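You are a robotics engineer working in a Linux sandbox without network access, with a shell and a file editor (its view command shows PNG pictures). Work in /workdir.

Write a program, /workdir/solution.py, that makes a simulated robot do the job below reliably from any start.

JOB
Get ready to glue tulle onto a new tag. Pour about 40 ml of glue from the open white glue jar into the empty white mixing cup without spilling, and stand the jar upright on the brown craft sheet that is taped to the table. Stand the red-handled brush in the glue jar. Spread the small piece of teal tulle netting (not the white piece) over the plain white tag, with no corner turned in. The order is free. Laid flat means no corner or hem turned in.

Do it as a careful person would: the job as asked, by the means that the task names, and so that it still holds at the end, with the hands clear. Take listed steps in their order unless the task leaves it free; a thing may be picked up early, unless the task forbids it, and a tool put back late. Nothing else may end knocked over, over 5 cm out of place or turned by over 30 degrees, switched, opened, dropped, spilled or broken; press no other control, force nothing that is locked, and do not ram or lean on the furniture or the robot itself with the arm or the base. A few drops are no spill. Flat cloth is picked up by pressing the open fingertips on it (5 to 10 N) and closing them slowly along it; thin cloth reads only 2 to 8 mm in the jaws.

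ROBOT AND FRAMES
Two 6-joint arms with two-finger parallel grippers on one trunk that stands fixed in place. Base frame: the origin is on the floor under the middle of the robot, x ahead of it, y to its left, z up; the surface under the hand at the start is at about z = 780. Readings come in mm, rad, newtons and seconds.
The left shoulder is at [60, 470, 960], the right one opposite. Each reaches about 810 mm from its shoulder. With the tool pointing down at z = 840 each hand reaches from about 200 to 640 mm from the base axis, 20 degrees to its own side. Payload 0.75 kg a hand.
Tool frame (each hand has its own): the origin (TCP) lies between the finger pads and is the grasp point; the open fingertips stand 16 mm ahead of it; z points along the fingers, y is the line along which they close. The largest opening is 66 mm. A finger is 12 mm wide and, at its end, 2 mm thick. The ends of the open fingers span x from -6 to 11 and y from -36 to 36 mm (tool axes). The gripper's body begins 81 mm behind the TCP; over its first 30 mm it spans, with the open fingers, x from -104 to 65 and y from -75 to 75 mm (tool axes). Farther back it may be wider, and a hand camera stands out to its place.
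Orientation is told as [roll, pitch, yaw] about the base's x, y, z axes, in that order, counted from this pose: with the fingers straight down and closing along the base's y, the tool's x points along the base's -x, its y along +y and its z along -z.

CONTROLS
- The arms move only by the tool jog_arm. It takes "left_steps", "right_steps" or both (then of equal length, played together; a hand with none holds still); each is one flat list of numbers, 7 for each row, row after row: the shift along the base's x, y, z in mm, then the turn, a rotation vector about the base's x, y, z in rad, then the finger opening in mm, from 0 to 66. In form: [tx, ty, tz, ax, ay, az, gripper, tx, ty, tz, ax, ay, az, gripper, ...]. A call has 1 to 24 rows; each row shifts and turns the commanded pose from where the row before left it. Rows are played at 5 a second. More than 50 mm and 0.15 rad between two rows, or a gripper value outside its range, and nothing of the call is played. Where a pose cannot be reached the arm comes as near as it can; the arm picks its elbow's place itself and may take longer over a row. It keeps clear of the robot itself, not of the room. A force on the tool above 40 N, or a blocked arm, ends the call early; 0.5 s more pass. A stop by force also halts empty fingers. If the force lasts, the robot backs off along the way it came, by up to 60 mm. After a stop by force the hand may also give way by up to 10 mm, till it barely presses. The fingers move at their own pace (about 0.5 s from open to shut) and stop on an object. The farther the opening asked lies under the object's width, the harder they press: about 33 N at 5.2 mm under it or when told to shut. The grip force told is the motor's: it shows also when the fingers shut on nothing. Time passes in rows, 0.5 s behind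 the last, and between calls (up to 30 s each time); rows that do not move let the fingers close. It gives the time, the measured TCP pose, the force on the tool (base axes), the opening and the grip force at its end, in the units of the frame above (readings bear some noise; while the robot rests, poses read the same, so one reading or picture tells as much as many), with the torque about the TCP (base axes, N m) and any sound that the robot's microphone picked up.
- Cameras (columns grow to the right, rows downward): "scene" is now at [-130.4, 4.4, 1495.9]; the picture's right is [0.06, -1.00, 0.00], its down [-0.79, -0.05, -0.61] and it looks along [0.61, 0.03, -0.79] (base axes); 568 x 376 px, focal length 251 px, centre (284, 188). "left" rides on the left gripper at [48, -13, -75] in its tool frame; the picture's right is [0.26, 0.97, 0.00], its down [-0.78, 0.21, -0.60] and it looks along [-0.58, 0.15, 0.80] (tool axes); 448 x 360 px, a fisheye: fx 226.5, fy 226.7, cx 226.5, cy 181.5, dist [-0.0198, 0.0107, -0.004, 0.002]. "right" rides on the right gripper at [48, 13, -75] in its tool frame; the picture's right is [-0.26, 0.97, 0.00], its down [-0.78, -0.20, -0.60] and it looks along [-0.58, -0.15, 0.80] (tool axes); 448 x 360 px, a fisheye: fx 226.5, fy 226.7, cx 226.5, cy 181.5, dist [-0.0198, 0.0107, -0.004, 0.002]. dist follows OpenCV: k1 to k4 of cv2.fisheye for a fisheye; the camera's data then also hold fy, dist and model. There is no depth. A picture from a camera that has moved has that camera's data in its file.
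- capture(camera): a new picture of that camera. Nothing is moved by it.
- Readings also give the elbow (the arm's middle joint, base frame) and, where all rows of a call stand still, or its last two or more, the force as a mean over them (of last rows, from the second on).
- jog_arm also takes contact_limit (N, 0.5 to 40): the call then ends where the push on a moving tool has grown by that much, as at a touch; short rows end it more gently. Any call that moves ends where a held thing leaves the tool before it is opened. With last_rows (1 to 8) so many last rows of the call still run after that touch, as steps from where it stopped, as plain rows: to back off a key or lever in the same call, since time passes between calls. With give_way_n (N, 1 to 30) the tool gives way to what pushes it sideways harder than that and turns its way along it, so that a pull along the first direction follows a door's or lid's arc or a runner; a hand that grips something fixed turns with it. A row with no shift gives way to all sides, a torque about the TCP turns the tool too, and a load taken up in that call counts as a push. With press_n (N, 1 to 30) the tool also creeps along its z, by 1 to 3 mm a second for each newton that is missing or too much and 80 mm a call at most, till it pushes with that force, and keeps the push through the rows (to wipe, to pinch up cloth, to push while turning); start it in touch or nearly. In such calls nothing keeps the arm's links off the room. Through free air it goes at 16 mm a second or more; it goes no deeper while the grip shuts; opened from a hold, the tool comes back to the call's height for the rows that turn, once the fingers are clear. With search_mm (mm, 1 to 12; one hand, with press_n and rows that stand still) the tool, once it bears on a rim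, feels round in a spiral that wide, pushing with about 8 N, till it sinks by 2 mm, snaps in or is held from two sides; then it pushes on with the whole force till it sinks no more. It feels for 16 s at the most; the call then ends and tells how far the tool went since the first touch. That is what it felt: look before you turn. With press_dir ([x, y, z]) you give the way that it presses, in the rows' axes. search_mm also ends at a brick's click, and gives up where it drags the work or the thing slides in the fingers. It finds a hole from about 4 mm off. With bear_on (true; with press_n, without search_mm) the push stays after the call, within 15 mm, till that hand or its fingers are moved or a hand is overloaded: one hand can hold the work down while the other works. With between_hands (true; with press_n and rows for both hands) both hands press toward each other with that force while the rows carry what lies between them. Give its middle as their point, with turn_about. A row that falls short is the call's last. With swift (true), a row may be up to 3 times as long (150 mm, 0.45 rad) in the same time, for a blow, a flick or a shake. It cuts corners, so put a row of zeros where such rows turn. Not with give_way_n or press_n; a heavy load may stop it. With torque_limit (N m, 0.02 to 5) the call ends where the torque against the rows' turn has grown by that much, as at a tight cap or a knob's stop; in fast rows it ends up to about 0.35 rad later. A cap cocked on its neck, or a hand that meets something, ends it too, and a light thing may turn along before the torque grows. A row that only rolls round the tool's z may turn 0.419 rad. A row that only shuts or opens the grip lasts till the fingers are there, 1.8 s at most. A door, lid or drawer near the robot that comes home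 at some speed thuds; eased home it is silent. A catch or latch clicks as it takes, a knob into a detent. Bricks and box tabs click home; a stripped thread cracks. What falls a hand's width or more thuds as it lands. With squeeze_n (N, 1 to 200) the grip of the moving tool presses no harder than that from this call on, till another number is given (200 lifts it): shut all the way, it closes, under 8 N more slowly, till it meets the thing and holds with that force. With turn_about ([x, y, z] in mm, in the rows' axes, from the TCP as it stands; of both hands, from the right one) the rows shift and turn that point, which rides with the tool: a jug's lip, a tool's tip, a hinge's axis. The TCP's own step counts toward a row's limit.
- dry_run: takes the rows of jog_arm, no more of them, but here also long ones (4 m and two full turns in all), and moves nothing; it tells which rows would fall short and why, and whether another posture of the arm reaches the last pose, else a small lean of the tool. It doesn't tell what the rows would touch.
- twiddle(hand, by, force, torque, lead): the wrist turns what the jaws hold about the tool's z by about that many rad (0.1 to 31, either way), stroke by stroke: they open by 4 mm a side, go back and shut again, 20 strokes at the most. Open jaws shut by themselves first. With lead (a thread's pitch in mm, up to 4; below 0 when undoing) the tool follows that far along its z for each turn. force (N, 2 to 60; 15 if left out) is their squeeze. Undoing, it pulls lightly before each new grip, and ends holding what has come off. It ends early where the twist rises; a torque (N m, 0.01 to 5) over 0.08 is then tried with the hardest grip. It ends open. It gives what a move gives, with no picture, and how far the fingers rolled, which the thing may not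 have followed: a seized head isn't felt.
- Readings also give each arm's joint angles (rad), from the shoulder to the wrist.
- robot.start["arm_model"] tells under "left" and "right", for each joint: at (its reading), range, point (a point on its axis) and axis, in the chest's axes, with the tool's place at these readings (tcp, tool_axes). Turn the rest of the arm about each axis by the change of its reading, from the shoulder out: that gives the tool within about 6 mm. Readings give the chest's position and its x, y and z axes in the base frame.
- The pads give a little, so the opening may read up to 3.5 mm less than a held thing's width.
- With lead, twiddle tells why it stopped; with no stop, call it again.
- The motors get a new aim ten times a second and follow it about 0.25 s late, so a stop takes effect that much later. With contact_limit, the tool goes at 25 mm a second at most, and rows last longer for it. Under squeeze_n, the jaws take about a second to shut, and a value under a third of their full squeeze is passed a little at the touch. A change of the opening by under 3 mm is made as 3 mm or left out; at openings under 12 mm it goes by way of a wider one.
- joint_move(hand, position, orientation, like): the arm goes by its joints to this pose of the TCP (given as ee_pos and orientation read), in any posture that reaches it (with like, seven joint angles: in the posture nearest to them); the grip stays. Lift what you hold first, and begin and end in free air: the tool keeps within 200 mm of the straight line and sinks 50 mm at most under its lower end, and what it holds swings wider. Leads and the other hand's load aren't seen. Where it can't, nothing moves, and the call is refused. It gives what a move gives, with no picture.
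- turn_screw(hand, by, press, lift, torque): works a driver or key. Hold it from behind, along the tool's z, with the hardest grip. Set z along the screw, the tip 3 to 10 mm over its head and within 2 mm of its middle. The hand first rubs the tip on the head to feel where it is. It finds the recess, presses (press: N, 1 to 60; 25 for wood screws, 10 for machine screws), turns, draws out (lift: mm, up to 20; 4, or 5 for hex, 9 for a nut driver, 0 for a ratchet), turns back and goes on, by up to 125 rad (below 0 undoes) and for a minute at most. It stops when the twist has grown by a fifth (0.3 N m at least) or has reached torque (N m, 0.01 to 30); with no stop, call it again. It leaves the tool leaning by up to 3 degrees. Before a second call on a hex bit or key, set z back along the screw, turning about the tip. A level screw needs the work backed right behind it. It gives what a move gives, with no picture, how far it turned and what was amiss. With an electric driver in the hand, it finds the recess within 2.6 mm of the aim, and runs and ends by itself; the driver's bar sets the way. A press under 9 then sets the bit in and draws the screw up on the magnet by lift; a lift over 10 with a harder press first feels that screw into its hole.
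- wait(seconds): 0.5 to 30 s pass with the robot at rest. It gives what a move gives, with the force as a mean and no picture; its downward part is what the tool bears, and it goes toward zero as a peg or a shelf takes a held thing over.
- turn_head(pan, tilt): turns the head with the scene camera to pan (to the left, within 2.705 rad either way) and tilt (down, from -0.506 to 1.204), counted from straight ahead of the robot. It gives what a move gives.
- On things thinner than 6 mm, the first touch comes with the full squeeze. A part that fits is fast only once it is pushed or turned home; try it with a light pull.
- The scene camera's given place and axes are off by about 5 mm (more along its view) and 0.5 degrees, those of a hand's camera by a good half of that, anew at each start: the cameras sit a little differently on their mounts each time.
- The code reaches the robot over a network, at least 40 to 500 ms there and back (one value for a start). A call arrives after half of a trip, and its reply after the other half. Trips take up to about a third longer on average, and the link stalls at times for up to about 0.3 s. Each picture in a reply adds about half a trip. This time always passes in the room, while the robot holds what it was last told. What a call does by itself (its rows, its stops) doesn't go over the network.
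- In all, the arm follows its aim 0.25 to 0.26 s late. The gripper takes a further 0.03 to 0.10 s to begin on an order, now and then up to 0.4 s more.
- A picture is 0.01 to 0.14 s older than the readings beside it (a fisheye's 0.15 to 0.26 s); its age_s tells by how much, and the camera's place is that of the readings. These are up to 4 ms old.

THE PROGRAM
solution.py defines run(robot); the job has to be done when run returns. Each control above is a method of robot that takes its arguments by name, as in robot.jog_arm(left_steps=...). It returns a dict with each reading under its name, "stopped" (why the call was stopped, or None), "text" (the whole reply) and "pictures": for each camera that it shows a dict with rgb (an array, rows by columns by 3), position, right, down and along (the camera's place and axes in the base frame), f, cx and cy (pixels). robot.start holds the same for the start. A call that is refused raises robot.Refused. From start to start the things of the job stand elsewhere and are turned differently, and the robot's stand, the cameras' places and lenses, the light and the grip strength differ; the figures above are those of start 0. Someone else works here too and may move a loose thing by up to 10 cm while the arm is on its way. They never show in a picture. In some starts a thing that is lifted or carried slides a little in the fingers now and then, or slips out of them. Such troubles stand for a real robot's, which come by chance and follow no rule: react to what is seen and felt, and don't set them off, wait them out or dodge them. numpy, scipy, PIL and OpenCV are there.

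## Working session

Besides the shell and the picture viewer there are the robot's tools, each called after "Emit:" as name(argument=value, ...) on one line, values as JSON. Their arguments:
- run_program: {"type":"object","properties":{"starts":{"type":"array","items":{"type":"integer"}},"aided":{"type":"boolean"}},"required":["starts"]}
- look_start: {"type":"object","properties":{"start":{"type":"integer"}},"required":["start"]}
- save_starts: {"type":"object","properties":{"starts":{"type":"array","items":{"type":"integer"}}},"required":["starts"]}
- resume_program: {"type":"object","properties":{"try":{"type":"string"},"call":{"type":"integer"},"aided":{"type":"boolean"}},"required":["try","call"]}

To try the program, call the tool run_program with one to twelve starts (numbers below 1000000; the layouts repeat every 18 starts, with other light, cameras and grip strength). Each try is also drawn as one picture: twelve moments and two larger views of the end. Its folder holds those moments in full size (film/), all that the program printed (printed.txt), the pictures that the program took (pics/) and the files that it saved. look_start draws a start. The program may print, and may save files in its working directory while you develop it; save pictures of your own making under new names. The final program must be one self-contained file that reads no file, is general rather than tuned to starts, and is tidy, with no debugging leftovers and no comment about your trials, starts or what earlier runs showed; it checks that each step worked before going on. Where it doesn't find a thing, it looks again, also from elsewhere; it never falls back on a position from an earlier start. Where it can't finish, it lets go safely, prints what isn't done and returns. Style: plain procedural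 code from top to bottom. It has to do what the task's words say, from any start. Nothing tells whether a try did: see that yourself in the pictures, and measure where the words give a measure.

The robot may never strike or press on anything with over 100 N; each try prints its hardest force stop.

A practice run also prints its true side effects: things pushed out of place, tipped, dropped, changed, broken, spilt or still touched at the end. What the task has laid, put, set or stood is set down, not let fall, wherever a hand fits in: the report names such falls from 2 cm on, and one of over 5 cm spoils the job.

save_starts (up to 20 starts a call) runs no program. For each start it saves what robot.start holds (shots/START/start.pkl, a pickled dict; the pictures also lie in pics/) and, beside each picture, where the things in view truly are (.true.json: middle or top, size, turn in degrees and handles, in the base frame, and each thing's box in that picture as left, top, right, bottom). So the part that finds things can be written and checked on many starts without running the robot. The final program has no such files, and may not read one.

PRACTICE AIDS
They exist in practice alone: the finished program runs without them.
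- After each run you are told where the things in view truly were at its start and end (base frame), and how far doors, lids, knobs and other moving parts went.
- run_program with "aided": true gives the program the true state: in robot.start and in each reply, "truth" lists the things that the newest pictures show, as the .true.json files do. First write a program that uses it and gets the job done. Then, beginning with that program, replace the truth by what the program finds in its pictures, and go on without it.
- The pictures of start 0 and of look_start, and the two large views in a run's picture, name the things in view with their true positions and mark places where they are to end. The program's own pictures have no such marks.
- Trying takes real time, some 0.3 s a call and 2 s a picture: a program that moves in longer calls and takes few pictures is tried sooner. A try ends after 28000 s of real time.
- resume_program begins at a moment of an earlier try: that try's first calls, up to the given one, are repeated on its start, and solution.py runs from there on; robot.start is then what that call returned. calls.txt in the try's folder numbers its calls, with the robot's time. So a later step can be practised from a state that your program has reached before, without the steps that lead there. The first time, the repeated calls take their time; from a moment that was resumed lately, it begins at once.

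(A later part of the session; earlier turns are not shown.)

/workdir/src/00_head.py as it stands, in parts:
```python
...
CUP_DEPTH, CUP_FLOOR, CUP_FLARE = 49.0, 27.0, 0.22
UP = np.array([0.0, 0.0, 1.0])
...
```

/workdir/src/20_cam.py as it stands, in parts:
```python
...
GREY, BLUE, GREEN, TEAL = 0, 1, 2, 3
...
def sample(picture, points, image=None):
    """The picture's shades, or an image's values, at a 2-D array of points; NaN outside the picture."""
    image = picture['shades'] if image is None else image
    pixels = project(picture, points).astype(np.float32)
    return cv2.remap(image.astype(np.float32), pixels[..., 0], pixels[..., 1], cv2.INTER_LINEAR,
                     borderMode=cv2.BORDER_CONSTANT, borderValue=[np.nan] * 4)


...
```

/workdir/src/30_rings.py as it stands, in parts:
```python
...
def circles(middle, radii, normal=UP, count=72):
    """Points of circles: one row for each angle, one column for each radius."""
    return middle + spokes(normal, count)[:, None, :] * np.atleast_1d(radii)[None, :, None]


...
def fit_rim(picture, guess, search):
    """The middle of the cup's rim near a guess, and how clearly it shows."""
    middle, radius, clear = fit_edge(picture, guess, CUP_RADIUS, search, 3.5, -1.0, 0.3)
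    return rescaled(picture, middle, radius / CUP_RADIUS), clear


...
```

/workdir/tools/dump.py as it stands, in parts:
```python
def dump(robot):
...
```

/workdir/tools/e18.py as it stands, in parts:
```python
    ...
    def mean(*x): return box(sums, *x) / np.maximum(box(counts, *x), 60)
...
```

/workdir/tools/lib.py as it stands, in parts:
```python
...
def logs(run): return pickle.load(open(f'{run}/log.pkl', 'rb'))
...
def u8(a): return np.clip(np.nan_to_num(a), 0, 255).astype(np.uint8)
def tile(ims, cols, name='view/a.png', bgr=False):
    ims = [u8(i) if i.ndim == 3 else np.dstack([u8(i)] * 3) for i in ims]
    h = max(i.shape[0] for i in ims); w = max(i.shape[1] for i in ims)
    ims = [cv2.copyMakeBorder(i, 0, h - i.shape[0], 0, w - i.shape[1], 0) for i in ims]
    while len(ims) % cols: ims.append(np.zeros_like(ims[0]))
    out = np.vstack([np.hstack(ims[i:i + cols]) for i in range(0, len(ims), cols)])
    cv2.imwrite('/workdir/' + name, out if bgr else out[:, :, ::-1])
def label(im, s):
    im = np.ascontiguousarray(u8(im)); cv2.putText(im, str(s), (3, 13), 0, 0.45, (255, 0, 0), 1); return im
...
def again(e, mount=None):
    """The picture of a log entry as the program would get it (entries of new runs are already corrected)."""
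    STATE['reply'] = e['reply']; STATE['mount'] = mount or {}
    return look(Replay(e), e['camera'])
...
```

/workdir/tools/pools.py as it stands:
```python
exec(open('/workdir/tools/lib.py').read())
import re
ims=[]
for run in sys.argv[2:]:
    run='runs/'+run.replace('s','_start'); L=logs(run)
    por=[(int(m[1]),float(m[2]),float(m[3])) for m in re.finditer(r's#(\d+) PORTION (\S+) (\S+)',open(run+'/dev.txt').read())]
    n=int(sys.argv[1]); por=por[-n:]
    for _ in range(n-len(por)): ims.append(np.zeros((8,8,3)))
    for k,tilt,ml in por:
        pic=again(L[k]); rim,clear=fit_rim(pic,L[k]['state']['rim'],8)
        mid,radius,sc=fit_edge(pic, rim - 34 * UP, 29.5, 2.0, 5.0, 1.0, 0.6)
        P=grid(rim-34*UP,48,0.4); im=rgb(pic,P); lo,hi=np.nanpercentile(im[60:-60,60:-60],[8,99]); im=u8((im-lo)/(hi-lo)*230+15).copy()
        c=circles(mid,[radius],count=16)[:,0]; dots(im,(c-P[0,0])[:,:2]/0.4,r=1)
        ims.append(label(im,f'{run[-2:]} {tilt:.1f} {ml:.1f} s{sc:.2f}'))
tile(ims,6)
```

Emit:
run_program(starts=[54,57,58,61,62,63,64,65,66,67,68,69], aided=true)

```text
start 54: the program ran to its end; ended at 293 s after 140 calls; force stops 0; side effects: cup tipped; spilled 40 ml or g; cup was pushed out of place; cup is still touched; something was spilt; picture: runs/026_start54/film.png
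truly, at the start (base frame, mm): glue jar middle [492.0, 261.0, 822.0], turned 80.0 degrees; mixing cup middle [362.0, 340.0, 805.0], turned 40.0 degrees; craft sheet top [740.0, 120.0, 780.0], turned -90.0 degrees; glue brush middle [338.0, -5.0, 785.0], turned -90.0 degrees; tulle piece middle [490.0, -1.0, 783.0], its own corners [[450.0, 30.0, 780.0], [461.0, -42.0, 781.0], [530.0, -34.0, 781.0], [518.0, 41.0, 782.0]], 99% lying open; white chipboard tag top [370.0, 116.0, 781.0], turned -138.0 degrees; white chipboard tag middle [370.0, 116.0, 781.0], turned -138.0 degrees; brown chipboard tag middle [650.0, 480.0, 781.0], turned -87.0 degrees; tulle piece middle [688.0, 341.0, 783.0], its own corners [[625.0, 386.0, 781.0], [628.0, 289.0, 781.0], [750.0, 288.0, 781.0], [747.0, 395.0, 782.0]], 92% lying open
truly, at the end (base frame, mm): glue jar middle [645.0, 236.0, 823.0], turned 63.0 degrees; mixing cup middle [719.0, 346.0, 1142.0], turned 81.0 degrees; craft sheet top [740.0, 120.0, 780.0], turned -90.0 degrees; glue brush middle [657.0, 222.0, 865.0], turned 32.0 degrees; tulle piece middle [490.0, -1.0, 783.0], its own corners [[450.0, 30.0, 780.0], [461.0, -42.0, 781.0], [530.0, -34.0, 781.0], [518.0, 41.0, 782.0]], 99% lying open; white chipboard tag top [370.0, 116.0, 781.0], turned -138.0 degrees; tulle piece middle [689.0, 341.0, 782.0], its own corners [[625.0, 390.0, 780.0], [629.0, 286.0, 781.0], [751.0, 287.0, 781.0], [748.0, 398.0, 783.0]], 99% lying open; brown chipboard tag middle [650.0, 480.0, 781.0], turned -87.0 degrees; decorated tag middle [735.0, 99.0, 792.0], turned -87.0 degrees; wide brush middle [1017.0, 286.0, 865.0], turned -12.0 degrees; fine brush middle [1022.0, 249.0, 865.0], turned -131.0 degrees; heat tool middle [647.0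, -429.0, 805.0], turned -65.0 degrees; brush pot middle [1015.0, 270.0, 830.0], turned -90.0 degrees
truly, parts that move: heat tool switch slides from 0 (shut) to 10 (open) mm: 0 at the start, 0 to 0 on the way, 0 at the end
The cup holds about 38 ml of glue.

start 57: the program ran to its end; ended at 290 s after 133 calls; force stops 0; side effects: cup tipped; spilled 41 ml or g; cup was pushed out of place; cup is still touched; something was spilt; picture: runs/026_start57/film.png
truly, at the start (base frame, mm): glue jar middle [483.0, 422.0, 822.0], turned -56.0 degrees; mixing cup middle [300.0, 343.0, 805.0], turned -153.0 degrees; craft sheet top [690.0, -30.0, 780.0], turned -90.0 degrees; glue brush middle [288.0, -155.0, 785.0], turned -90.0 degrees; tulle piece middle [440.0, -151.0, 783.0], its own corners [[400.0, -120.0, 780.0], [411.0, -192.0, 781.0], [480.0, -184.0, 781.0], [468.0, -109.0, 782.0]], 99% lying open; white chipboard tag top [353.0, 182.0, 781.0], turned 12.0 degrees; white chipboard tag middle [353.0, 182.0, 781.0], turned 12.0 degrees; brown chipboard tag middle [600.0, 330.0, 781.0], turned -87.0 degrees
truly, at the end (base frame, mm): glue jar middle [579.0, 77.0, 823.0], turned -69.0 degrees; mixing cup middle [700.0, 343.0, 1152.0], turned -91.0 degrees; craft sheet top [690.0, -30.0, 780.0], turned -90.0 degrees; glue brush middle [589.0, 61.0, 865.0], turned 17.0 degrees; tulle piece middle [440.0, -151.0, 783.0], its own corners [[400.0, -120.0, 780.0], [411.0, -192.0, 781.0], [480.0, -184.0, 781.0], [468.0, -109.0, 782.0]], 99% lying open; white chipboard tag top [353.0, 182.0, 781.0], turned 12.0 degrees; dream stamp middle [750.0, 335.0, 793.0], turned -84.0 degrees; brown chipboard tag middle [600.0, 330.0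, 781.0], turned -87.0 degrees; thanks stamp middle [740.0, 425.0, 793.0], turned -93.0 degrees; tulle piece middle [638.0, 191.0, 783.0], its own corners [[575.0, 236.0, 781.0], [578.0, 138.0, 781.0], [700.0, 138.0, 781.0], [697.0, 245.0, 782.0]], 92% lying open; navy ink pad lid middle [845.0, 370.0, 794.0], turned -90.0 degrees; heat tool middle [597.0, -579.0, 805.0], turned -65.0 degrees; grey chipboard tag middle [600.0, 530.0, 781.0], turned -88.0 degrees; wide brush middle [967.0, 136.0, 865.0], turned -12.0 degrees
truly, parts that move: embosser lever turns from -28 (shut) to 0 (open) degrees: -28 at the start, -28 to -28 on the way, -28 at the end; heat tool switch slides from 0 (shut) to 10 (open) mm: 0 at the start, 0 to 0 on the way, 0 at the end
The cup holds about 41 ml of glue.

start 58: the program ran to its end; ended at 345 s after 173 calls; force stops 0; side effects: cup tipped; spilled 41 ml or g; cup was pushed out of place; cup is still touched; something was spilt; picture: runs/026_start58/film.png
truly, at the start (base frame, mm): glue jar middle [504.0, 298.0, 822.0], turned 94.0 degrees; mixing cup middle [361.0, 402.0, 805.0], turned -118.0 degrees; craft sheet top [740.0, 70.0, 780.0], turned -90.0 degrees; glue brush middle [338.0, -55.0, 785.0], turned -90.0 degrees; tulle piece middle [490.0, -51.0, 783.0], its own corners [[450.0, -20.0, 780.0], [461.0, -92.0, 781.0], [530.0, -84.0, 781.0], [518.0, -9.0, 782.0]], 99% lying open; white chipboard tag top [472.0, 180.0, 781.0], turned 93.0 degrees; white chipboard tag middle [472.0, 180.0, 781.0], turned 93.0 degrees
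truly, at the end (base frame, mm): glue jar middle [627.0, 171.0, 823.0], turned 69.0 degrees; mixing cup middle [699.0, 316.0, 1150.0], turned -108.0 degrees; craft sheet top [740.0, 70.0, 780.0], turned -90.0 degrees; glue brush middle [635.0, 154.0, 865.0], turned 39.0 degrees; tulle piece middle [490.0, -51.0, 783.0], its own corners [[450.0, -20.0, 780.0], [461.0, -92.0, 781.0], [530.0, -84.0, 781.0], [518.0, -9.0, 782.0]], 99% lying open; white chipboard tag top [472.0, 180.0, 781.0], turned 93.0 degrees; tulle piece middle [688.0, 288.0, 782.0], its own corners [[625.0, 336.0, 780.0], [628.0, 235.0, 781.0], [750.0, 235.0, 781.0], [747.0, 345.0, 780.0]], 96% lying open; brown chipboard tag middle [650.0, 430.0, 781.0], turned -87.0 degrees; white chipboard tag middle [472.0, 180.0, 781.0], turned 93.0 degrees; decorated tag middle [735.0, 49.0, 792.0], turned -87.0 degrees; wide brush middle [1017.0, 236.0, 865.0], turned -12.0 degrees; heat tool middle [647.0, -479.0, 805.0], turned -65.0 degrees
truly, parts that move: heat tool switch slides from 0 (shut) to 10 (open) mm: 0 at the start, 0 to 0 on the way, 0 at the end
The cup holds about 39 ml of glue.

start 61: the program ran to its end; ended at 318 s after 138 calls; force stops 0; side effects: cup tipped; spilled 40 ml or g; cup was pushed out of place; cup is still touched; something was spilt; picture: runs/026_start61/film.png
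truly, at the start (base frame, mm): glue jar middle [437.0, 342.0, 822.0], turned 111.0 degrees; mixing cup middle [314.0, 261.0, 805.0], turned -131.0 degrees; craft sheet top [690.0, 70.0, 780.0], turned -90.0 degrees; glue brush middle [288.0, -55.0, 785.0], turned -90.0 degrees; tulle piece middle [440.0, -51.0, 783.0], its own corners [[400.0, -20.0, 780.0], [411.0, -92.0, 781.0], [480.0, -84.0, 781.0], [468.0, -9.0, 782.0]], 99% lying open; white chipboard tag top [464.0, 196.0, 782.0], turned -22.0 degrees; white chipboard tag middle [464.0, 196.0, 781.0], turned -22.0 degrees; brown chipboard tag middle [600.0, 430.0, 781.0], turned -87.0 degrees
truly, at the end (base frame, mm): glue jar middle [585.0, 182.0, 823.0], turned 120.0 degrees; mixing cup middle [696.0, 341.0, 1153.0], turned -117.0 degrees; craft sheet top [690.0, 70.0, 780.0], turned -90.0 degrees; glue brush middle [599.0, 169.0, 866.0], turned 27.0 degrees; tulle piece middle [440.0, -51.0, 783.0], its own corners [[400.0, -20.0, 780.0], [411.0, -92.0, 781.0], [480.0, -84.0, 781.0], [468.0, -9.0, 782.0]], 99% lying open; white chipboard tag top [464.0, 196.0, 782.0], turned -22.0 degrees; tulle piece middle [638.0, 290.0, 783.0], its own corners [[575.0, 336.0, 781.0], [576.0, 239.0, 781.0], [699.0, 236.0, 781.0], [697.0, 345.0, 780.0]], 95% lying open; dream stamp middle [750.0, 435.0, 793.0], turned -84.0 degrees; brown chipboard tag middle [600.0, 430.0, 781.0], turned -87.0 degrees; wide brush middle [967.0, 236.0, 865.0], turned -12.0 degrees; heat tool middle [597.0, -479.0, 805.0], turned -65.0 degrees; navy ink pad lid middle [845.0, 470.0, 794.0], turned -90.0 degrees; fine brush middle [972.0, 199.0, 865.0], turned -131.0 degrees; white chipboard tag middle [464.0, 196.0, 781.0], turned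 -22.0 degrees; decorated tag middle [685.0, 49.0, 792.0], turned -87.0 degrees; brush pot middle [965.0, 220.0, 830.0], turned -90.0 degrees
truly, parts that move: heat tool switch slides from 0 (shut) to 10 (open) mm: 0 at the start, 0 to 0 on the way, 0 at the end
The cup holds about 41 ml of glue.

start 62: the program ran to its end; ended at 276 s after 148 calls; force stops 0; side effects: cup tipped; spilled 39 ml or g; cup was pushed out of place; cup is still touched; something was spilt; picture: runs/026_start62/film.png
truly, at the start (base frame, mm): glue jar middle [487.0, 345.0, 822.0], turned 70.0 degrees; mixing cup middle [320.0, 322.0, 805.0], turned -117.0 degrees; craft sheet top [740.0, 120.0, 780.0], turned -90.0 degrees; glue brush middle [338.0, -5.0, 785.0], turned -90.0 degrees; tulle piece middle [490.0, -1.0, 783.0], its own corners [[450.0, 30.0, 780.0], [461.0, -42.0, 781.0], [530.0, -34.0, 781.0], [518.0, 41.0, 782.0]], 99% lying open; white chipboard tag top [419.0, 120.0, 781.0], turned -44.0 degrees; heat tool middle [647.0, -429.0, 805.0], turned -65.0 degrees; sponge middle [765.0, -430.0, 796.0]
truly, at the end (base frame, mm): glue jar middle [625.0, 221.0, 823.0], turned 85.0 degrees; mixing cup middle [691.0, 329.0, 1155.0], turned -120.0 degrees; craft sheet top [740.0, 120.0, 780.0], turned -90.0 degrees; glue brush middle [632.0, 204.0, 865.0], turned 26.0 degrees; tulle piece middle [490.0, -1.0, 783.0], its own corners [[450.0, 30.0, 780.0], [461.0, -42.0, 781.0], [530.0, -34.0, 781.0], [518.0, 41.0, 782.0]], 99% lying open; white chipboard tag top [419.0, 120.0, 781.0], turned -44.0 degrees; brown chipboard tag middle [650.0, 480.0, 781.0], turned -87.0 degrees; decorated tag middle [735.0, 99.0, 792.0], turned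 -87.0 degrees; wide brush middle [1017.0, 286.0, 865.0], turned -12.0 degrees; heat tool middle [647.0, -429.0, 805.0], turned -65.0 degrees
truly, parts that move: heat tool switch slides from 0 (shut) to 10 (open) mm: 0 at the start, 0 to 0 on the way, 0 at the end
The cup holds about 39 ml of glue.

start 63: the program ran to its end; ended at 283 s after 159 calls; force stops 0; side effects: cup tipped; spilled 33 ml or g; cup was pushed out of place; cup is still touched; something was spilt; picture: runs/026_start63/film.png
truly, at the start (base frame, mm): glue jar middle [499.0, 396.0, 822.0], turned -91.0 degrees; mixing cup middle [348.0, 353.0, 805.0], turned -27.0 degrees; craft sheet top [740.0, 70.0, 780.0], turned -90.0 degrees; glue brush middle [338.0, -55.0, 785.0], turned -90.0 degrees; tulle piece middle [490.0, -51.0, 783.0], its own corners [[450.0, -20.0, 780.0], [461.0, -92.0, 781.0], [530.0, -84.0, 781.0], [518.0, -9.0, 782.0]], 99% lying open; white chipboard tag top [455.0, 140.0, 781.0], turned -141.0 degrees; heat tool middle [647.0, -479.0, 805.0], turned -65.0 degrees; sponge middle [765.0, -480.0, 796.0]
truly, at the end (base frame, mm): glue jar middle [638.0, 172.0, 823.0], turned -87.0 degrees; mixing cup middle [687.0, 314.0, 1154.0], turned 170.0 degrees; craft sheet top [740.0, 70.0, 780.0], turned -90.0 degrees; glue brush middle [640.0, 153.0, 866.0], turned 27.0 degrees; tulle piece middle [490.0, -51.0, 783.0], its own corners [[450.0, -20.0, 780.0], [461.0, -92.0, 781.0], [530.0, -84.0, 781.0], [518.0, -9.0, 782.0]], 99% lying open; white chipboard tag top [455.0, 140.0, 781.0], turned -141.0 degrees; tulle piece middle [688.0, 288.0, 782.0], its own corners [[625.0, 337.0, 780.0], [627.0, 235.0, 781.0], [750.0, 234.0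, 781.0], [748.0, 346.0, 780.0]], 97% lying open; brown chipboard tag middle [650.0, 430.0, 781.0], turned -87.0 degrees; dream stamp middle [800.0, 435.0, 793.0], turned -84.0 degrees; decorated tag middle [735.0, 49.0, 792.0], turned -87.0 degrees; white chipboard tag middle [455.0, 140.0, 781.0], turned -141.0 degrees; heat tool middle [647.0, -479.0, 805.0], turned -65.0 degrees; wide brush middle [1017.0, 236.0, 865.0], turned -12.0 degrees
truly, parts that move: heat tool switch slides from 0 (shut) to 10 (open) mm: 0 at the start, 0 to 0 on the way, 0 at the end
The cup holds about 44 ml of glue.

start 64: the program ran to its end; ended at 322 s after 158 calls; force stops 0; side effects: cup tipped; spilled 45 ml or g; cup was pushed out of place; cup is still touched; something was spilt; picture: runs/026_start64/film.png
truly, at the start (base frame, mm): glue jar middle [419.0, 249.0, 822.0], turned 84.0 degrees; mixing cup middle [309.0, 356.0, 805.0], turned -153.0 degrees; craft sheet top [690.0, 70.0, 780.0], turned -90.0 degrees; glue brush middle [288.0, -55.0, 785.0], turned -90.0 degrees; tulle piece middle [440.0, -51.0, 783.0], its own corners [[400.0, -20.0, 780.0], [411.0, -92.0, 781.0], [480.0, -84.0, 781.0], [468.0, -9.0, 782.0]], 99% lying open; white chipboard tag top [433.0, 109.0, 781.0], turned 47.0 degrees; white chipboard tag middle [433.0, 109.0, 781.0], turned 47.0 degrees
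truly, at the end (base frame, mm): glue jar middle [573.0, 175.0, 823.0], turned 66.0 degrees; mixing cup middle [688.0, 338.0, 1156.0], turned -84.0 degrees; craft sheet top [690.0, 70.0, 780.0], turned -90.0 degrees; glue brush middle [579.0, 157.0, 865.0], turned 22.0 degrees; tulle piece middle [440.0, -51.0, 783.0], its own corners [[400.0, -20.0, 780.0], [411.0, -92.0, 781.0], [480.0, -84.0, 781.0], [468.0, -9.0, 782.0]], 99% lying open; white chipboard tag top [433.0, 109.0, 781.0], turned 47.0 degrees; tulle piece middle [638.0, 290.0, 783.0], its own corners [[575.0, 336.0, 781.0], [576.0, 239.0, 781.0], [699.0, 235.0, 781.0], [698.0, 345.0, 780.0]], 95% lying open; dream stamp middle [750.0, 435.0, 793.0], turned -84.0 degrees; brown chipboard tag middle [600.0, 430.0, 781.0], turned -87.0 degrees; flat brush middle [944.0, 223.0, 865.0], turned 104.0 degrees; heat tool middle [597.0, -479.0, 805.0], turned -65.0 degrees; wide brush middle [967.0, 236.0, 865.0], turned -12.0 degrees; navy ink pad lid middle [845.0, 470.0, 794.0], turned -90.0 degrees; fine brush middle [972.0, 199.0, 865.0], turned -131.0 degrees; decorated tag middle [685.0, 49.0, 792.0], turned -87.0 degrees; brush pot middle [965.0, 220.0, 830.0], turned -90.0 degrees
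The cup holds about 42 ml of glue.

start 65: the program ran to its end; ended at 276 s after 133 calls; force stops 0; side effects: cup tipped; spilled 47 ml or g; cup was pushed out of place; cup is still touched; something was spilt; picture: runs/026_start65/film.png
truly, at the start (base frame, mm): glue jar middle [423.0, 470.0, 822.0], turned 128.0 degrees; mixing cup middle [271.0, 485.0, 805.0], turned -111.0 degrees; craft sheet top [690.0, -30.0, 780.0], turned -90.0 degrees; glue brush middle [288.0, -155.0, 785.0], turned -90.0 degrees; tulle piece middle [440.0, -151.0, 783.0], its own corners [[400.0, -120.0, 780.0], [411.0, -192.0, 781.0], [480.0, -184.0, 781.0], [468.0, -109.0, 782.0]], 99% lying open; white chipboard tag top [352.0, 313.0, 781.0], turned 139.0 degrees; heat tool switch middle [602.0, -590.0, 834.0], slid to 0.0 (shut 0.0, open 10.0); heat tool middle [597.0, -579.0, 805.0], turned -65.0 degrees; paper towel middle [639.0, -299.0, 782.0], its own corners [[611.0, -216.0, 782.0], [561.0, -338.0, 781.0], [668.0, -382.0, 780.0], [718.0, -260.0, 781.0]], 100% lying open; white chipboard tag middle [352.0, 313.0, 781.0], turned 139.0 degrees; sponge middle [715.0, -580.0, 796.0]
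truly, at the end (base frame, mm): glue jar middle [579.0, 73.0, 823.0], turned 76.0 degrees; mixing cup middle [695.0, 322.0, 1150.0], turned -101.0 degrees; craft sheet top [690.0, -30.0, 780.0], turned -90.0 degrees; glue brush middle [583.0, 54.0, 866.0], turned 1.0 degrees; tulle piece middle [440.0, -151.0, 783.0], its own corners [[400.0, -120.0, 780.0], [411.0, -192.0, 781.0], [480.0, -184.0, 781.0], [468.0, -109.0, 782.0]], 99% lying open; white chipboard tag top [352.0, 313.0, 781.0], turned 139.0 degrees; dream stamp middle [750.0, 335.0, 793.0], turned -84.0 degrees; brown chipboard tag middle [600.0, 330.0, 781.0], turned -87.0 degrees; tulle piece middle [638.0, 191.0, 783.0], its own corners [[575.0, 236.0, 781.0], [578.0, 139.0, 781.0], [700.0, 138.0, 781.0], [697.0, 245.0, 782.0]], 92% lying open; thanks stamp middle [740.0, 425.0, 793.0], turned -93.0 degrees; navy ink pad lid middle [845.0, 370.0, 794.0], turned -90.0 degrees; heat tool middle [597.0, -579.0, 805.0], turned -65.0 degrees; wide brush middle [967.0, 136.0, 865.0], turned -12.0 degrees; grey chipboard tag middle [600.0, 530.0, 781.0], turned -88.0 degrees
truly, parts that move: heat tool switch slides from 0 (shut) to 10 (open) mm: 0 at the start, 0 to 0 on the way, 0 at the end; embosser lever turns from -28 (shut) to 0 (open) degrees: -28 at the start, -28 to -28 on the way, -28 at the end
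The cup holds about 50 ml of glue.

start 66: the program ran to its end; ended at 285 s after 135 calls; force stops 0; side effects: cup tipped; spilled 39 ml or g; cup was pushed out of place; cup is still touched; something was spilt; picture: runs/026_start66/film.png
truly, at the start (base frame, mm): glue jar middle [388.0, 258.0, 822.0], turned 92.0 degrees; mixing cup middle [357.0, 429.0, 805.0], turned 167.0 degrees; craft sheet top [690.0, -30.0, 780.0], turned -90.0 degrees; glue brush middle [288.0, -155.0, 785.0], turned -90.0 degrees; tulle piece middle [440.0, -151.0, 783.0], its own corners [[400.0, -120.0, 780.0], [411.0, -192.0, 781.0], [480.0, -184.0, 781.0], [468.0, -109.0, 782.0]], 99% lying open; white chipboard tag top [353.0, 127.0, 781.0], turned -144.0 degrees; white chipboard tag middle [353.0, 127.0, 781.0], turned -144.0 degrees; brown chipboard tag middle [600.0, 330.0, 781.0], turned -87.0 degrees
truly, at the end (base frame, mm): glue jar middle [571.0, 64.0, 823.0], turned 69.0 degrees; mixing cup middle [693.0, 317.0, 1155.0], turned -13.0 degrees; craft sheet top [690.0, -30.0, 780.0], turned -90.0 degrees; glue brush middle [574.0, 45.0, 866.0], turned 0.0 degrees; tulle piece middle [440.0, -151.0, 783.0], its own corners [[400.0, -120.0, 780.0], [411.0, -192.0, 781.0], [480.0, -184.0, 781.0], [468.0, -109.0, 782.0]], 99% lying open; white chipboard tag top [353.0, 127.0, 781.0], turned -144.0 degrees; dream stamp middle [750.0, 335.0, 793.0], turned -84.0 degrees; brown chipboard tag middle [600.0, 330.0, 781.0], turned -87.0 degrees; tulle piece middle [638.0, 191.0, 783.0], its own corners [[575.0, 236.0, 781.0], [578.0, 138.0, 781.0], [700.0, 138.0, 781.0], [697.0, 245.0, 782.0]], 92% lying open; thanks stamp middle [740.0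, 425.0, 793.0], turned -93.0 degrees; navy ink pad lid middle [845.0, 370.0, 794.0], turned -90.0 degrees; heat tool middle [597.0, -579.0, 805.0], turned -65.0 degrees; flat brush middle [944.0, 123.0, 865.0], turned 104.0 degrees; wide brush middle [967.0, 136.0, 865.0], turned -12.0 degrees; grey chipboard tag middle [600.0, 530.0, 781.0], turned -88.0 degrees
truly, parts that move: embosser lever turns from -28 (shut) to 0 (open) degrees: -28 at the start, -28 to -28 on the way, -28 at the end
The cup holds about 37 ml of glue.

start 67: the program ran to its end; ended at 284 s after 144 calls; force stops 0; side effects: cup tipped; spilled 44 ml or g; cup was pushed out of place; cup is still touched; something was spilt; picture: runs/026_start67/film.png
truly, at the start (base frame, mm): glue jar middle [421.0, 244.0, 822.0], turned -7.0 degrees; mixing cup middle [284.0, 288.0, 805.0], turned 35.0 degrees; craft sheet top [690.0, 70.0, 780.0], turned -90.0 degrees; glue brush middle [288.0, -55.0, 785.0], turned -90.0 degrees; tulle piece middle [440.0, -51.0, 783.0], its own corners [[400.0, -20.0, 780.0], [411.0, -92.0, 781.0], [480.0, -84.0, 781.0], [468.0, -9.0, 782.0]], 99% lying open; white chipboard tag top [343.0, 151.0, 781.0], turned 95.0 degrees; heat tool switch middle [602.0, -490.0, 834.0], slid to 0.0 (shut 0.0, open 10.0); heat tool middle [597.0, -479.0, 805.0], turned -65.0 degrees; white chipboard tag middle [343.0, 151.0, 781.0], turned 95.0 degrees; brown chipboard tag middle [600.0, 430.0, 781.0], turned -87.0 degrees; tulle piece middle [638.0, 291.0, 783.0], its own corners [[575.0, 336.0, 781.0], [578.0, 239.0, 781.0], [700.0, 238.0, 781.0], [697.0, 345.0, 782.0]], 92% lying open; sponge middle [715.0, -480.0, 796.0]; paper towel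 middle [639.0, -199.0, 782.0], its own corners [[611.0, -116.0, 782.0], [561.0, -238.0, 781.0], [668.0, -282.0, 780.0], [718.0, -160.0, 781.0]], 100% lying open
truly, at the end (base frame, mm): glue jar middle [560.0, 161.0, 823.0], turned 18.0 degrees; mixing cup middle [687.0, 306.0, 1153.0], turned 71.0 degrees; craft sheet top [690.0, 70.0, 780.0], turned -90.0 degrees; glue brush middle [566.0, 143.0, 866.0], turned 21.0 degrees; tulle piece middle [440.0, -51.0, 783.0], its own corners [[400.0, -20.0, 780.0], [411.0, -92.0, 781.0], [480.0, -84.0, 781.0], [468.0, -9.0, 782.0]], 99% lying open; white chipboard tag top [343.0, 151.0, 781.0], turned 95.0 degrees; tulle piece middle [638.0, 290.0, 783.0], its own corners [[575.0, 336.0, 781.0], [576.0, 239.0, 781.0], [699.0, 235.0, 781.0], [697.0, 345.0, 780.0]], 96% lying open; brown chipboard tag middle [600.0, 430.0, 781.0], turned -87.0 degrees; wide brush middle [967.0, 236.0, 865.0], turned -12.0 degrees; heat tool middle [597.0, -479.0, 805.0], turned -65.0 degrees; decorated tag middle [685.0, 49.0, 792.0], turned -87.0 degrees; brush pot middle [965.0, 220.0, 830.0], turned -90.0 degrees
truly, parts that move: heat tool switch slides from 0 (shut) to 10 (open) mm: 0 at the start, 0 to 0 on the way, 0 at the end
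The cup holds about 44 ml of glue.

start 68: the program ran to its end; ended at 306 s after 170 calls; force stops 0; side effects: cup tipped; spilled 41 ml or g; cup was pushed out of place; cup is still touched; something was spilt; picture: runs/026_start68/film.png
truly, at the start (base frame, mm): glue jar middle [463.0, 307.0, 822.0], turned -150.0 degrees; mixing cup middle [425.0, 441.0, 805.0], turned 167.0 degrees; craft sheet top [690.0, 70.0, 780.0], turned -90.0 degrees; glue brush middle [288.0, -55.0, 785.0], turned -90.0 degrees; tulle piece middle [440.0, -51.0, 783.0], its own corners [[400.0, -20.0, 780.0], [411.0, -92.0, 781.0], [480.0, -84.0, 781.0], [468.0, -9.0, 782.0]], 99% lying open; white chipboard tag top [330.0, 206.0, 781.0], turned 110.0 degrees; white chipboard tag middle [330.0, 206.0, 781.0], turned 110.0 degrees; brown chipboard tag middle [600.0, 430.0, 781.0], turned -87.0 degrees; tulle piece middle [638.0, 291.0, 783.0], its own corners [[575.0, 336.0, 781.0], [578.0, 238.0, 781.0], [700.0, 238.0, 781.0], [697.0, 345.0, 782.0]], 92% lying open
truly, at the end (base frame, mm): glue jar middle [599.0, 164.0, 823.0], turned -175.0 degrees; mixing cup middle [697.0, 312.0, 1150.0], turned -10.0 degrees; craft sheet top [690.0, 70.0, 780.0], turned -90.0 degrees; glue brush middle [608.0, 148.0, 865.0], turned 22.0 degrees; tulle piece middle [440.0, -51.0, 783.0], its own corners [[400.0, -20.0, 780.0], [411.0, -92.0, 781.0], [480.0, -84.0, 781.0], [468.0, -9.0, 782.0]], 99% lying open; white chipboard tag top [330.0, 206.0, 781.0], turned 110.0 degrees; tulle piece middle [638.0, 290.0, 783.0], its own corners [[575.0, 336.0, 781.0], [576.0, 239.0, 781.0], [699.0, 235.0, 781.0], [698.0, 345.0, 780.0]], 95% lying open; dream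 stamp middle [750.0, 435.0, 793.0], turned -84.0 degrees; brown chipboard tag middle [600.0, 430.0, 781.0], turned -87.0 degrees; wide brush middle [967.0, 236.0, 865.0], turned -12.0 degrees; heat tool middle [597.0, -479.0, 805.0], turned -65.0 degrees; fine brush middle [972.0, 199.0, 865.0], turned -131.0 degrees; decorated tag middle [685.0, 49.0, 792.0], turned -87.0 degrees; navy ink pad lid middle [845.0, 470.0, 794.0], turned -90.0 degrees; brush pot middle [965.0, 220.0, 830.0], turned -90.0 degrees
The cup holds about 37 ml of glue.

start 69: the program ran to its end; ended at 332 s after 145 calls; force stops 0; side effects: cup tipped; spilled 37 ml or g; cup was pushed out of place; cup is still touched; something was spilt; picture: runs/026_start69/film.png
truly, at the start (base frame, mm): glue jar middle [443.0, 182.0, 822.0], turned -88.0 degrees; mixing cup middle [287.0, 153.0, 805.0], turned 162.0 degrees; craft sheet top [690.0, 70.0, 780.0], turned -90.0 degrees; glue brush middle [288.0, -55.0, 785.0], turned -90.0 degrees; tulle piece middle [440.0, -51.0, 783.0], its own corners [[400.0, -20.0, 780.0], [411.0, -92.0, 781.0], [480.0, -84.0, 781.0], [468.0, -9.0, 782.0]], 99% lying open; white chipboard tag top [450.0, 74.0, 782.0], turned 105.0 degrees; white chipboard tag middle [450.0, 74.0, 781.0], turned 105.0 degrees; tulle piece middle [638.0, 291.0, 783.0], its own corners [[575.0, 336.0, 781.0], [578.0, 238.0, 781.0], [700.0, 238.0, 781.0], [697.0, 345.0, 782.0]], 92% lying open; brown chipboard tag middle [600.0, 430.0, 781.0], turned -87.0 degrees
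truly, at the end (base frame, mm): glue jar middle [578.0, 178.0, 823.0], turned -61.0 degrees; mixing cup middle [699.0, 339.0, 1154.0], turned -74.0 degrees; craft sheet top [690.0, 70.0, 780.0], turned -90.0 degrees; glue brush middle [587.0, 162.0, 865.0], turned 20.0 degrees; tulle piece middle [440.0, -51.0, 783.0], its own corners [[400.0, -20.0, 780.0], [411.0, -92.0, 781.0], [480.0, -84.0, 781.0], [468.0, -9.0, 782.0]], 99% lying open; white chipboard tag top [450.0, 74.0, 782.0], turned 105.0 degrees; tulle piece middle [638.0, 290.0, 783.0], its own corners [[575.0, 336.0, 781.0], [577.0, 239.0, 781.0], [699.0, 236.0, 781.0], [697.0, 345.0, 780.0]], 95% lying open; dream stamp middle [750.0, 435.0, 793.0], turned -84.0 degrees; brown chipboard tag middle [600.0, 430.0, 781.0], turned -87.0 degrees; heat tool middle [597.0, -479.0, 805.0], turned -65.0 degrees; wide brush middle [967.0, 236.0, 865.0], turned -12.0 degrees; navy ink pad lid middle [845.0, 470.0, 794.0], turned -90.0 degrees; fine brush middle [972.0, 199.0, 865.0], turned -131.0 degrees; decorated tag middle [685.0, 49.0, 792.0], turned -87.0 degrees; brush pot middle [965.0, 220.0, 830.0], turned -90.0 degrees
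truly, parts that move: heat tool switch slides from 0 (shut) to 10 (open) mm: 0 at the start, 0 to 0 on the way, 0 at the end
The cup holds about 45 ml of glue.
```

```bash
cd /workdir; for s in runs/026_start*; do echo -n "${s: -2} "; grep -E "TROUBLE|STOPPED|PORTION|BRUSH|brush shut" $s/dev.txt | cut -c1-110 | sed -E 's/ J\[.*//; s/ T\[.*//; s/ B\[.*//; s/^[0-9]+s#[0-9]+ //; s/PORTION//' | tr '\n' ';'; echo; done; for s in runs/026_start*; do grep -E "  sheet|bare spot|jar down| JAR" $s/dev.txt | cut -c1-100 | sed -E 's/^[0-9]+s#[0-9]+ +//' | tr '\n' ';'; echo; done
```

```text
54  51.0 11.8; 56.4 14.2; 61.4 19.8; 65.2 38.4;brush shut 6.6;BRUSH 5.1;
57  51.0 1.09; 57.0 6.7; 63.0 21.3; 66.5 35.4; 67.2 40.9;brush shut 6.6;BRUSH 7.2;
58  51.0 2.91; 57.0 21.1; 60.6 16.5; 65.1 33.3; 66.2 33.3; 67.4 39.3;brush shut 6.1;BRUSH 8.5;
61  51.0 0.75; 57.0 10.1; 62.8 17.0; 67.2 34.8; 68.0 40.6;brush shut 6.5;BRUSH 8.3;
62  51.0 0.00; 57.0 3.2; 63.0 15.3; 67.7 32.3; 69.1 39.1;brush shut 6.0;BRUSH 7.5;
63  51.0 1.49; 57.0 7.5; 63.0 24.0; 66.0 44.4;brush shut 6.0;BRUSH 7.1;
64  51.0 0.86; 57.0 7.9; 63.0 13.1; 68.2 28.9; 70.2 41.9;brush shut 5.9;BRUSH 6.0;
65  51.0 0.00; 57.0 0.00; 63.0 12.9; 68.2 31.3; 69.8 49.9;brush shut 6.2;BRUSH 6.4;
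66  51.0 0.76; 57.0 3.2; 63.0 19.1; 67.0 36.8;brush shut 5.9;BRUSH 3.1;BRUSH 8.4;
67  51.0 25.1; 53.8 2.90; 59.8 0.00; 65.8 13.6; 70.8 35.9; 71.5 43.9;brush shut 6.1;BRUSH 7.3;
68  51.0 0.04; 57.0 15.2; 61.8 21.9; 65.2 24.8; 68.0 33.8; 69.1 37.1;brush shut 5.9;BRUSH 6.1;
69  51.0 0.56; 57.0 4.7; 63.0 22.4; 66.3 45.4;brush shut 6.4;BRUSH 6.7;
sheet [730.0 126.0 780.0] 0.53 0.32;notice bare spot ([641.6 220.0 780.0], -0.02) err[-98.4 100.0];notice bare spot ([641.6 215.5 780.0], -0.02) err[-98.4 95.5];jar down J[648.0 234.0 824.0] tilt 3;JAR J[645.0 236.0 823.0] tilt 0;
sheet [690.0 -38.0 780.0] 0.45 0.25;notice bare spot ([577.7 75.7 780.0], -0.02) err[-112.3 105.7];jar down J[580.0 75.0 824.0] tilt 2;JAR J[579.0 77.0 823.0] tilt 0;
sheet [726.0 62.0 780.0] 0.39 0.22;notice bare spot ([626.6 168.9 780.0], -0.02) err[-113.4 98.9];jar down J[630.0 170.0 823.0] tilt 0;JAR J[627.0 171.0 823.0] tilt 0;
sheet [690.0 74.0 780.0] 0.45 0.26;notice bare spot ([585.5 179.3 780.0], -0.02) err[-104.5 109.3];jar down J[587.0 180.0 824.0] tilt 1;JAR J[585.0 182.0 823.0] tilt 0;
sheet [734.0 110.0 780.0] 0.37 0.23;notice bare spot ([621.2 224.2 780.0], -0.02) err[-118.8 104.2];notice bare spot ([624.2 225.7 780.0], -0.02) err[-115.8 105.7];jar down J[629.0 221.0 825.0] tilt 3;JAR J[625.0 221.0 823.0] tilt 0;
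sheet [758.0 66.0 780.0] 0.40 0.23;notice bare spot ([644.7 178.6 780.0], -0.02) err[-95.3 108.6];jar down J[641.0 172.0 823.0] tilt 1;JAR J[638.0 172.0 823.0] tilt 0;
sheet [678.0 58.0 780.0] 0.46 0.25;notice bare spot ([575.7 181.7 780.0], -0.02) err[-114.3 111.7];notice bare spot ([574.2 177.2 780.0], -0.02) err[-115.8 107.2];jar down J[576.0 174.0 823.0] tilt 0;JAR J[573.0 175.0 823.0] tilt 0;
sheet [694.0 -42.0 780.0] 0.43 0.25;notice bare spot ([580.3 74.7 780.0], -0.02) err[-109.7 104.7];jar down J[586.0 71.0 826.0] tilt 7;JAR J[579.0 73.0 823.0] tilt 0;
sheet [678.0 -26.0 780.0] 0.42 0.22;notice bare spot ([573.0 70.9 780.0], -0.02) err[-117.0 100.9];jar down J[573.0 63.0 824.0] tilt 3;JAR J[571.0 64.0 823.0] tilt 0;
sheet [682.0 58.0 780.0] 0.37 0.21;notice bare spot ([568.9 167.8 780.0], -0.02) err[-121.1 97.8];jar down J[563.0 160.0 823.0] tilt 0;JAR J[560.0 161.0 823.0] tilt 0;
sheet [694.0 54.0 780.0] 0.24 0.15;notice bare spot ([595.6 166.3 780.0], -0.02) err[-94.4 96.3];jar down J[601.0 163.0 824.0] tilt 2;JAR J[599.0 165.0 823.0] tilt 0;
sheet [690.0 66.0 780.0] 0.40 0.21;notice bare spot ([580.2 178.5 780.0], -0.02) err[-109.8 108.5];jar down J[580.0 178.0 823.0] tilt 0;JAR J[578.0 179.0 823.0] tilt 0;
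```

```bash
cd /workdir; sed -i 's/im\[60:-60,60:-60\],\[8,99\]/im[30:-30,30:-30],[2,99]/' tools/pools.py; python3 tools/pools.py 3 026s63 026s69 026s65 026s68 026s64 026s57
```

```text
(no output)
```

View /workdir/view/a.png

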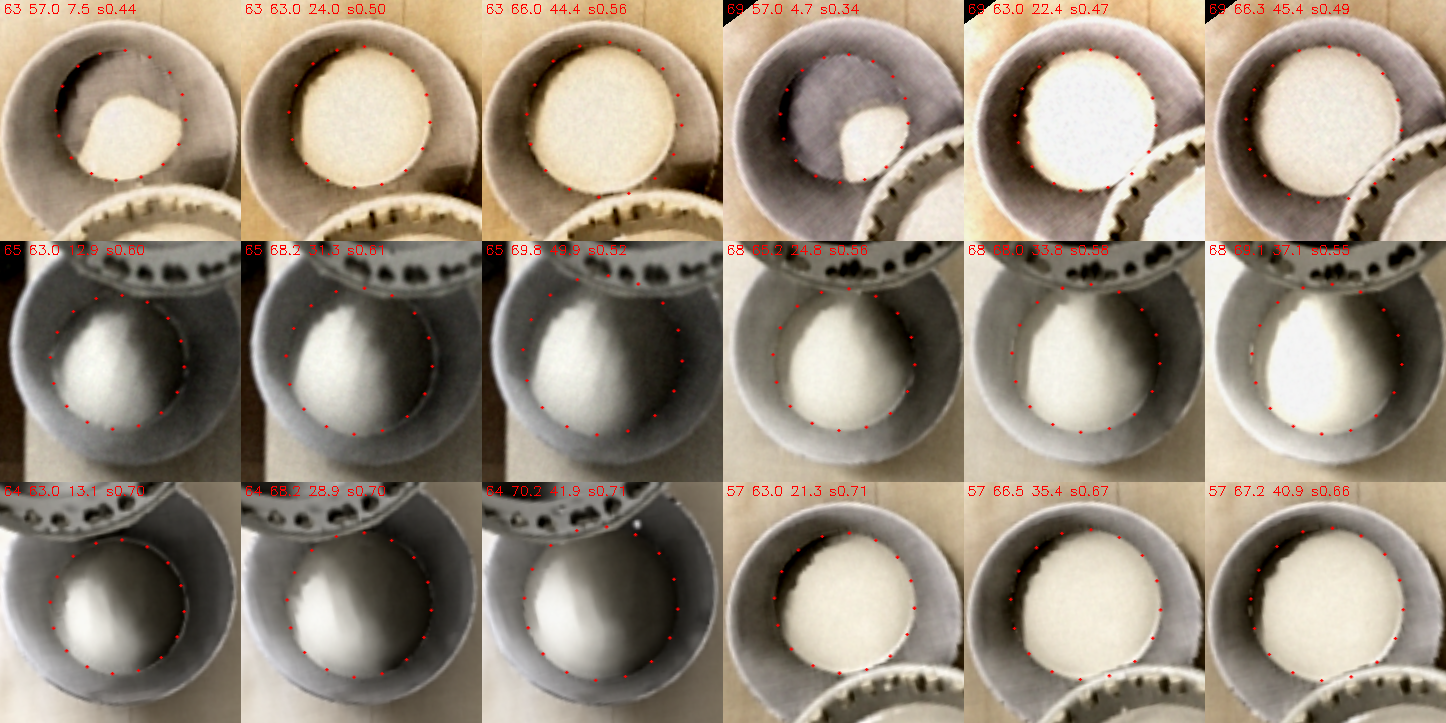

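```bash
cd /workdir; cat > tools/glue_data.py <<'E'
exec(open('/workdir/tools/lib.py').read())
import re
TRUE={'024':{1:57,2:39,3:39,4:50,5:49,6:49,7:37,11:68,15:40},'026':{54:40,57:41,58:41,61:40,62:39,63:33,64:45,65:47,66:39,67:44,68:41,69:37}}
if os.path.exists('tools/true_ml.json'): TRUE.update({r:{int(k):v for k,v in d.items()} for r,d in json.load(open('tools/true_ml.json')).items()})
out=[]
for run in sorted(glob.glob('runs/02[4-9]_start*')+glob.glob('runs/0[3-9]?_start*')):
    r,s=run[5:8],int(run.split('start')[1]); 
    if not os.path.exists(run+'/log.pkl'): continue
    L=logs(run); groups=[]
    if r=='024':
        if s not in TRUE[r]: continue
        ks=[k for k,e in enumerate(L) if e['tag'].startswith('top')]
        groups=[([k for k in ks if L[k]['tag']=='top0'],45,0),(ks[-2:],99,TRUE[r][s])]
    else:
        por=[(int(m[1]),float(m[2])) for m in re.finditer(r's#(\d+) PORTION (\S+) (\S+)',open(run+'/dev.txt').read())]
        for i,(k,t) in enumerate(por):
            groups.append(([j for j in range(k-2,k+1)],t,TRUE.get(r,{}).get(s) if i==len(por)-1 else (0 if t<=51 else None)))
    for ks,t,ml in groups:
        pics=[]
        for k in ks:
            pic=again(L[k]); rim,clear=fit_rim(pic,L[k]['state']['rim'],8); pics.append((pic,rim))
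        out.append(dict(run=r,start=s,tilt=t,ml=ml,pics=pics))
pickle.dump(out,open('/tmp/glue.pkl','wb')); print(len(out))
E
python3 tools/glue_data.py; cat > /tmp/a.py <<'E'
exec(open('/workdir/tools/lib.py').read())
G=pickle.load(open('/tmp/glue.pkl','rb')); ims=[]
for g in G:
    if g['ml'] and g['run']=='026':
        pic,rim=g['pics'][0]; h=(pic['position']-rim)[2]
        levels = np.arange(0, CUP_DEPTH, 0.25); radii=CUP_FLOOR + CUP_FLARE * levels
        vol=np.pi * levels * (CUP_FLOOR ** 2 + CUP_FLOOR * radii + radii ** 2) / 3000
        lev=np.interp(g['ml'],vol,levels); r0=CUP_FLOOR+CUP_FLARE*lev
        R=r0+np.arange(-8,8.01,0.15)
        pol=np.mean([sample(p,circles(m-(CUP_DEPTH-lev)*UP,R,UP,230)) for p,m in g['pics']],0)
        gy=pol[...,GREY].T; bl=pol[...,BLUE].T
        hp=gy-gaussian_filter1d(gy,12,0)
        a=np.vstack([128+(gy-np.nanmean(gy))*200,128+hp*1500,128+(bl-np.nanmean(bl))*900]); a=np.dstack([u8(a)]*3).copy()
        for j in range(3): a[53+107*j,::10]=(255,0,0)
        ims.append(label(a,f"{g['start']} {g['ml']} h{h:.0f}"))
tile(ims,6)
E
python3 /tmp/a.py
```

```text
129
```

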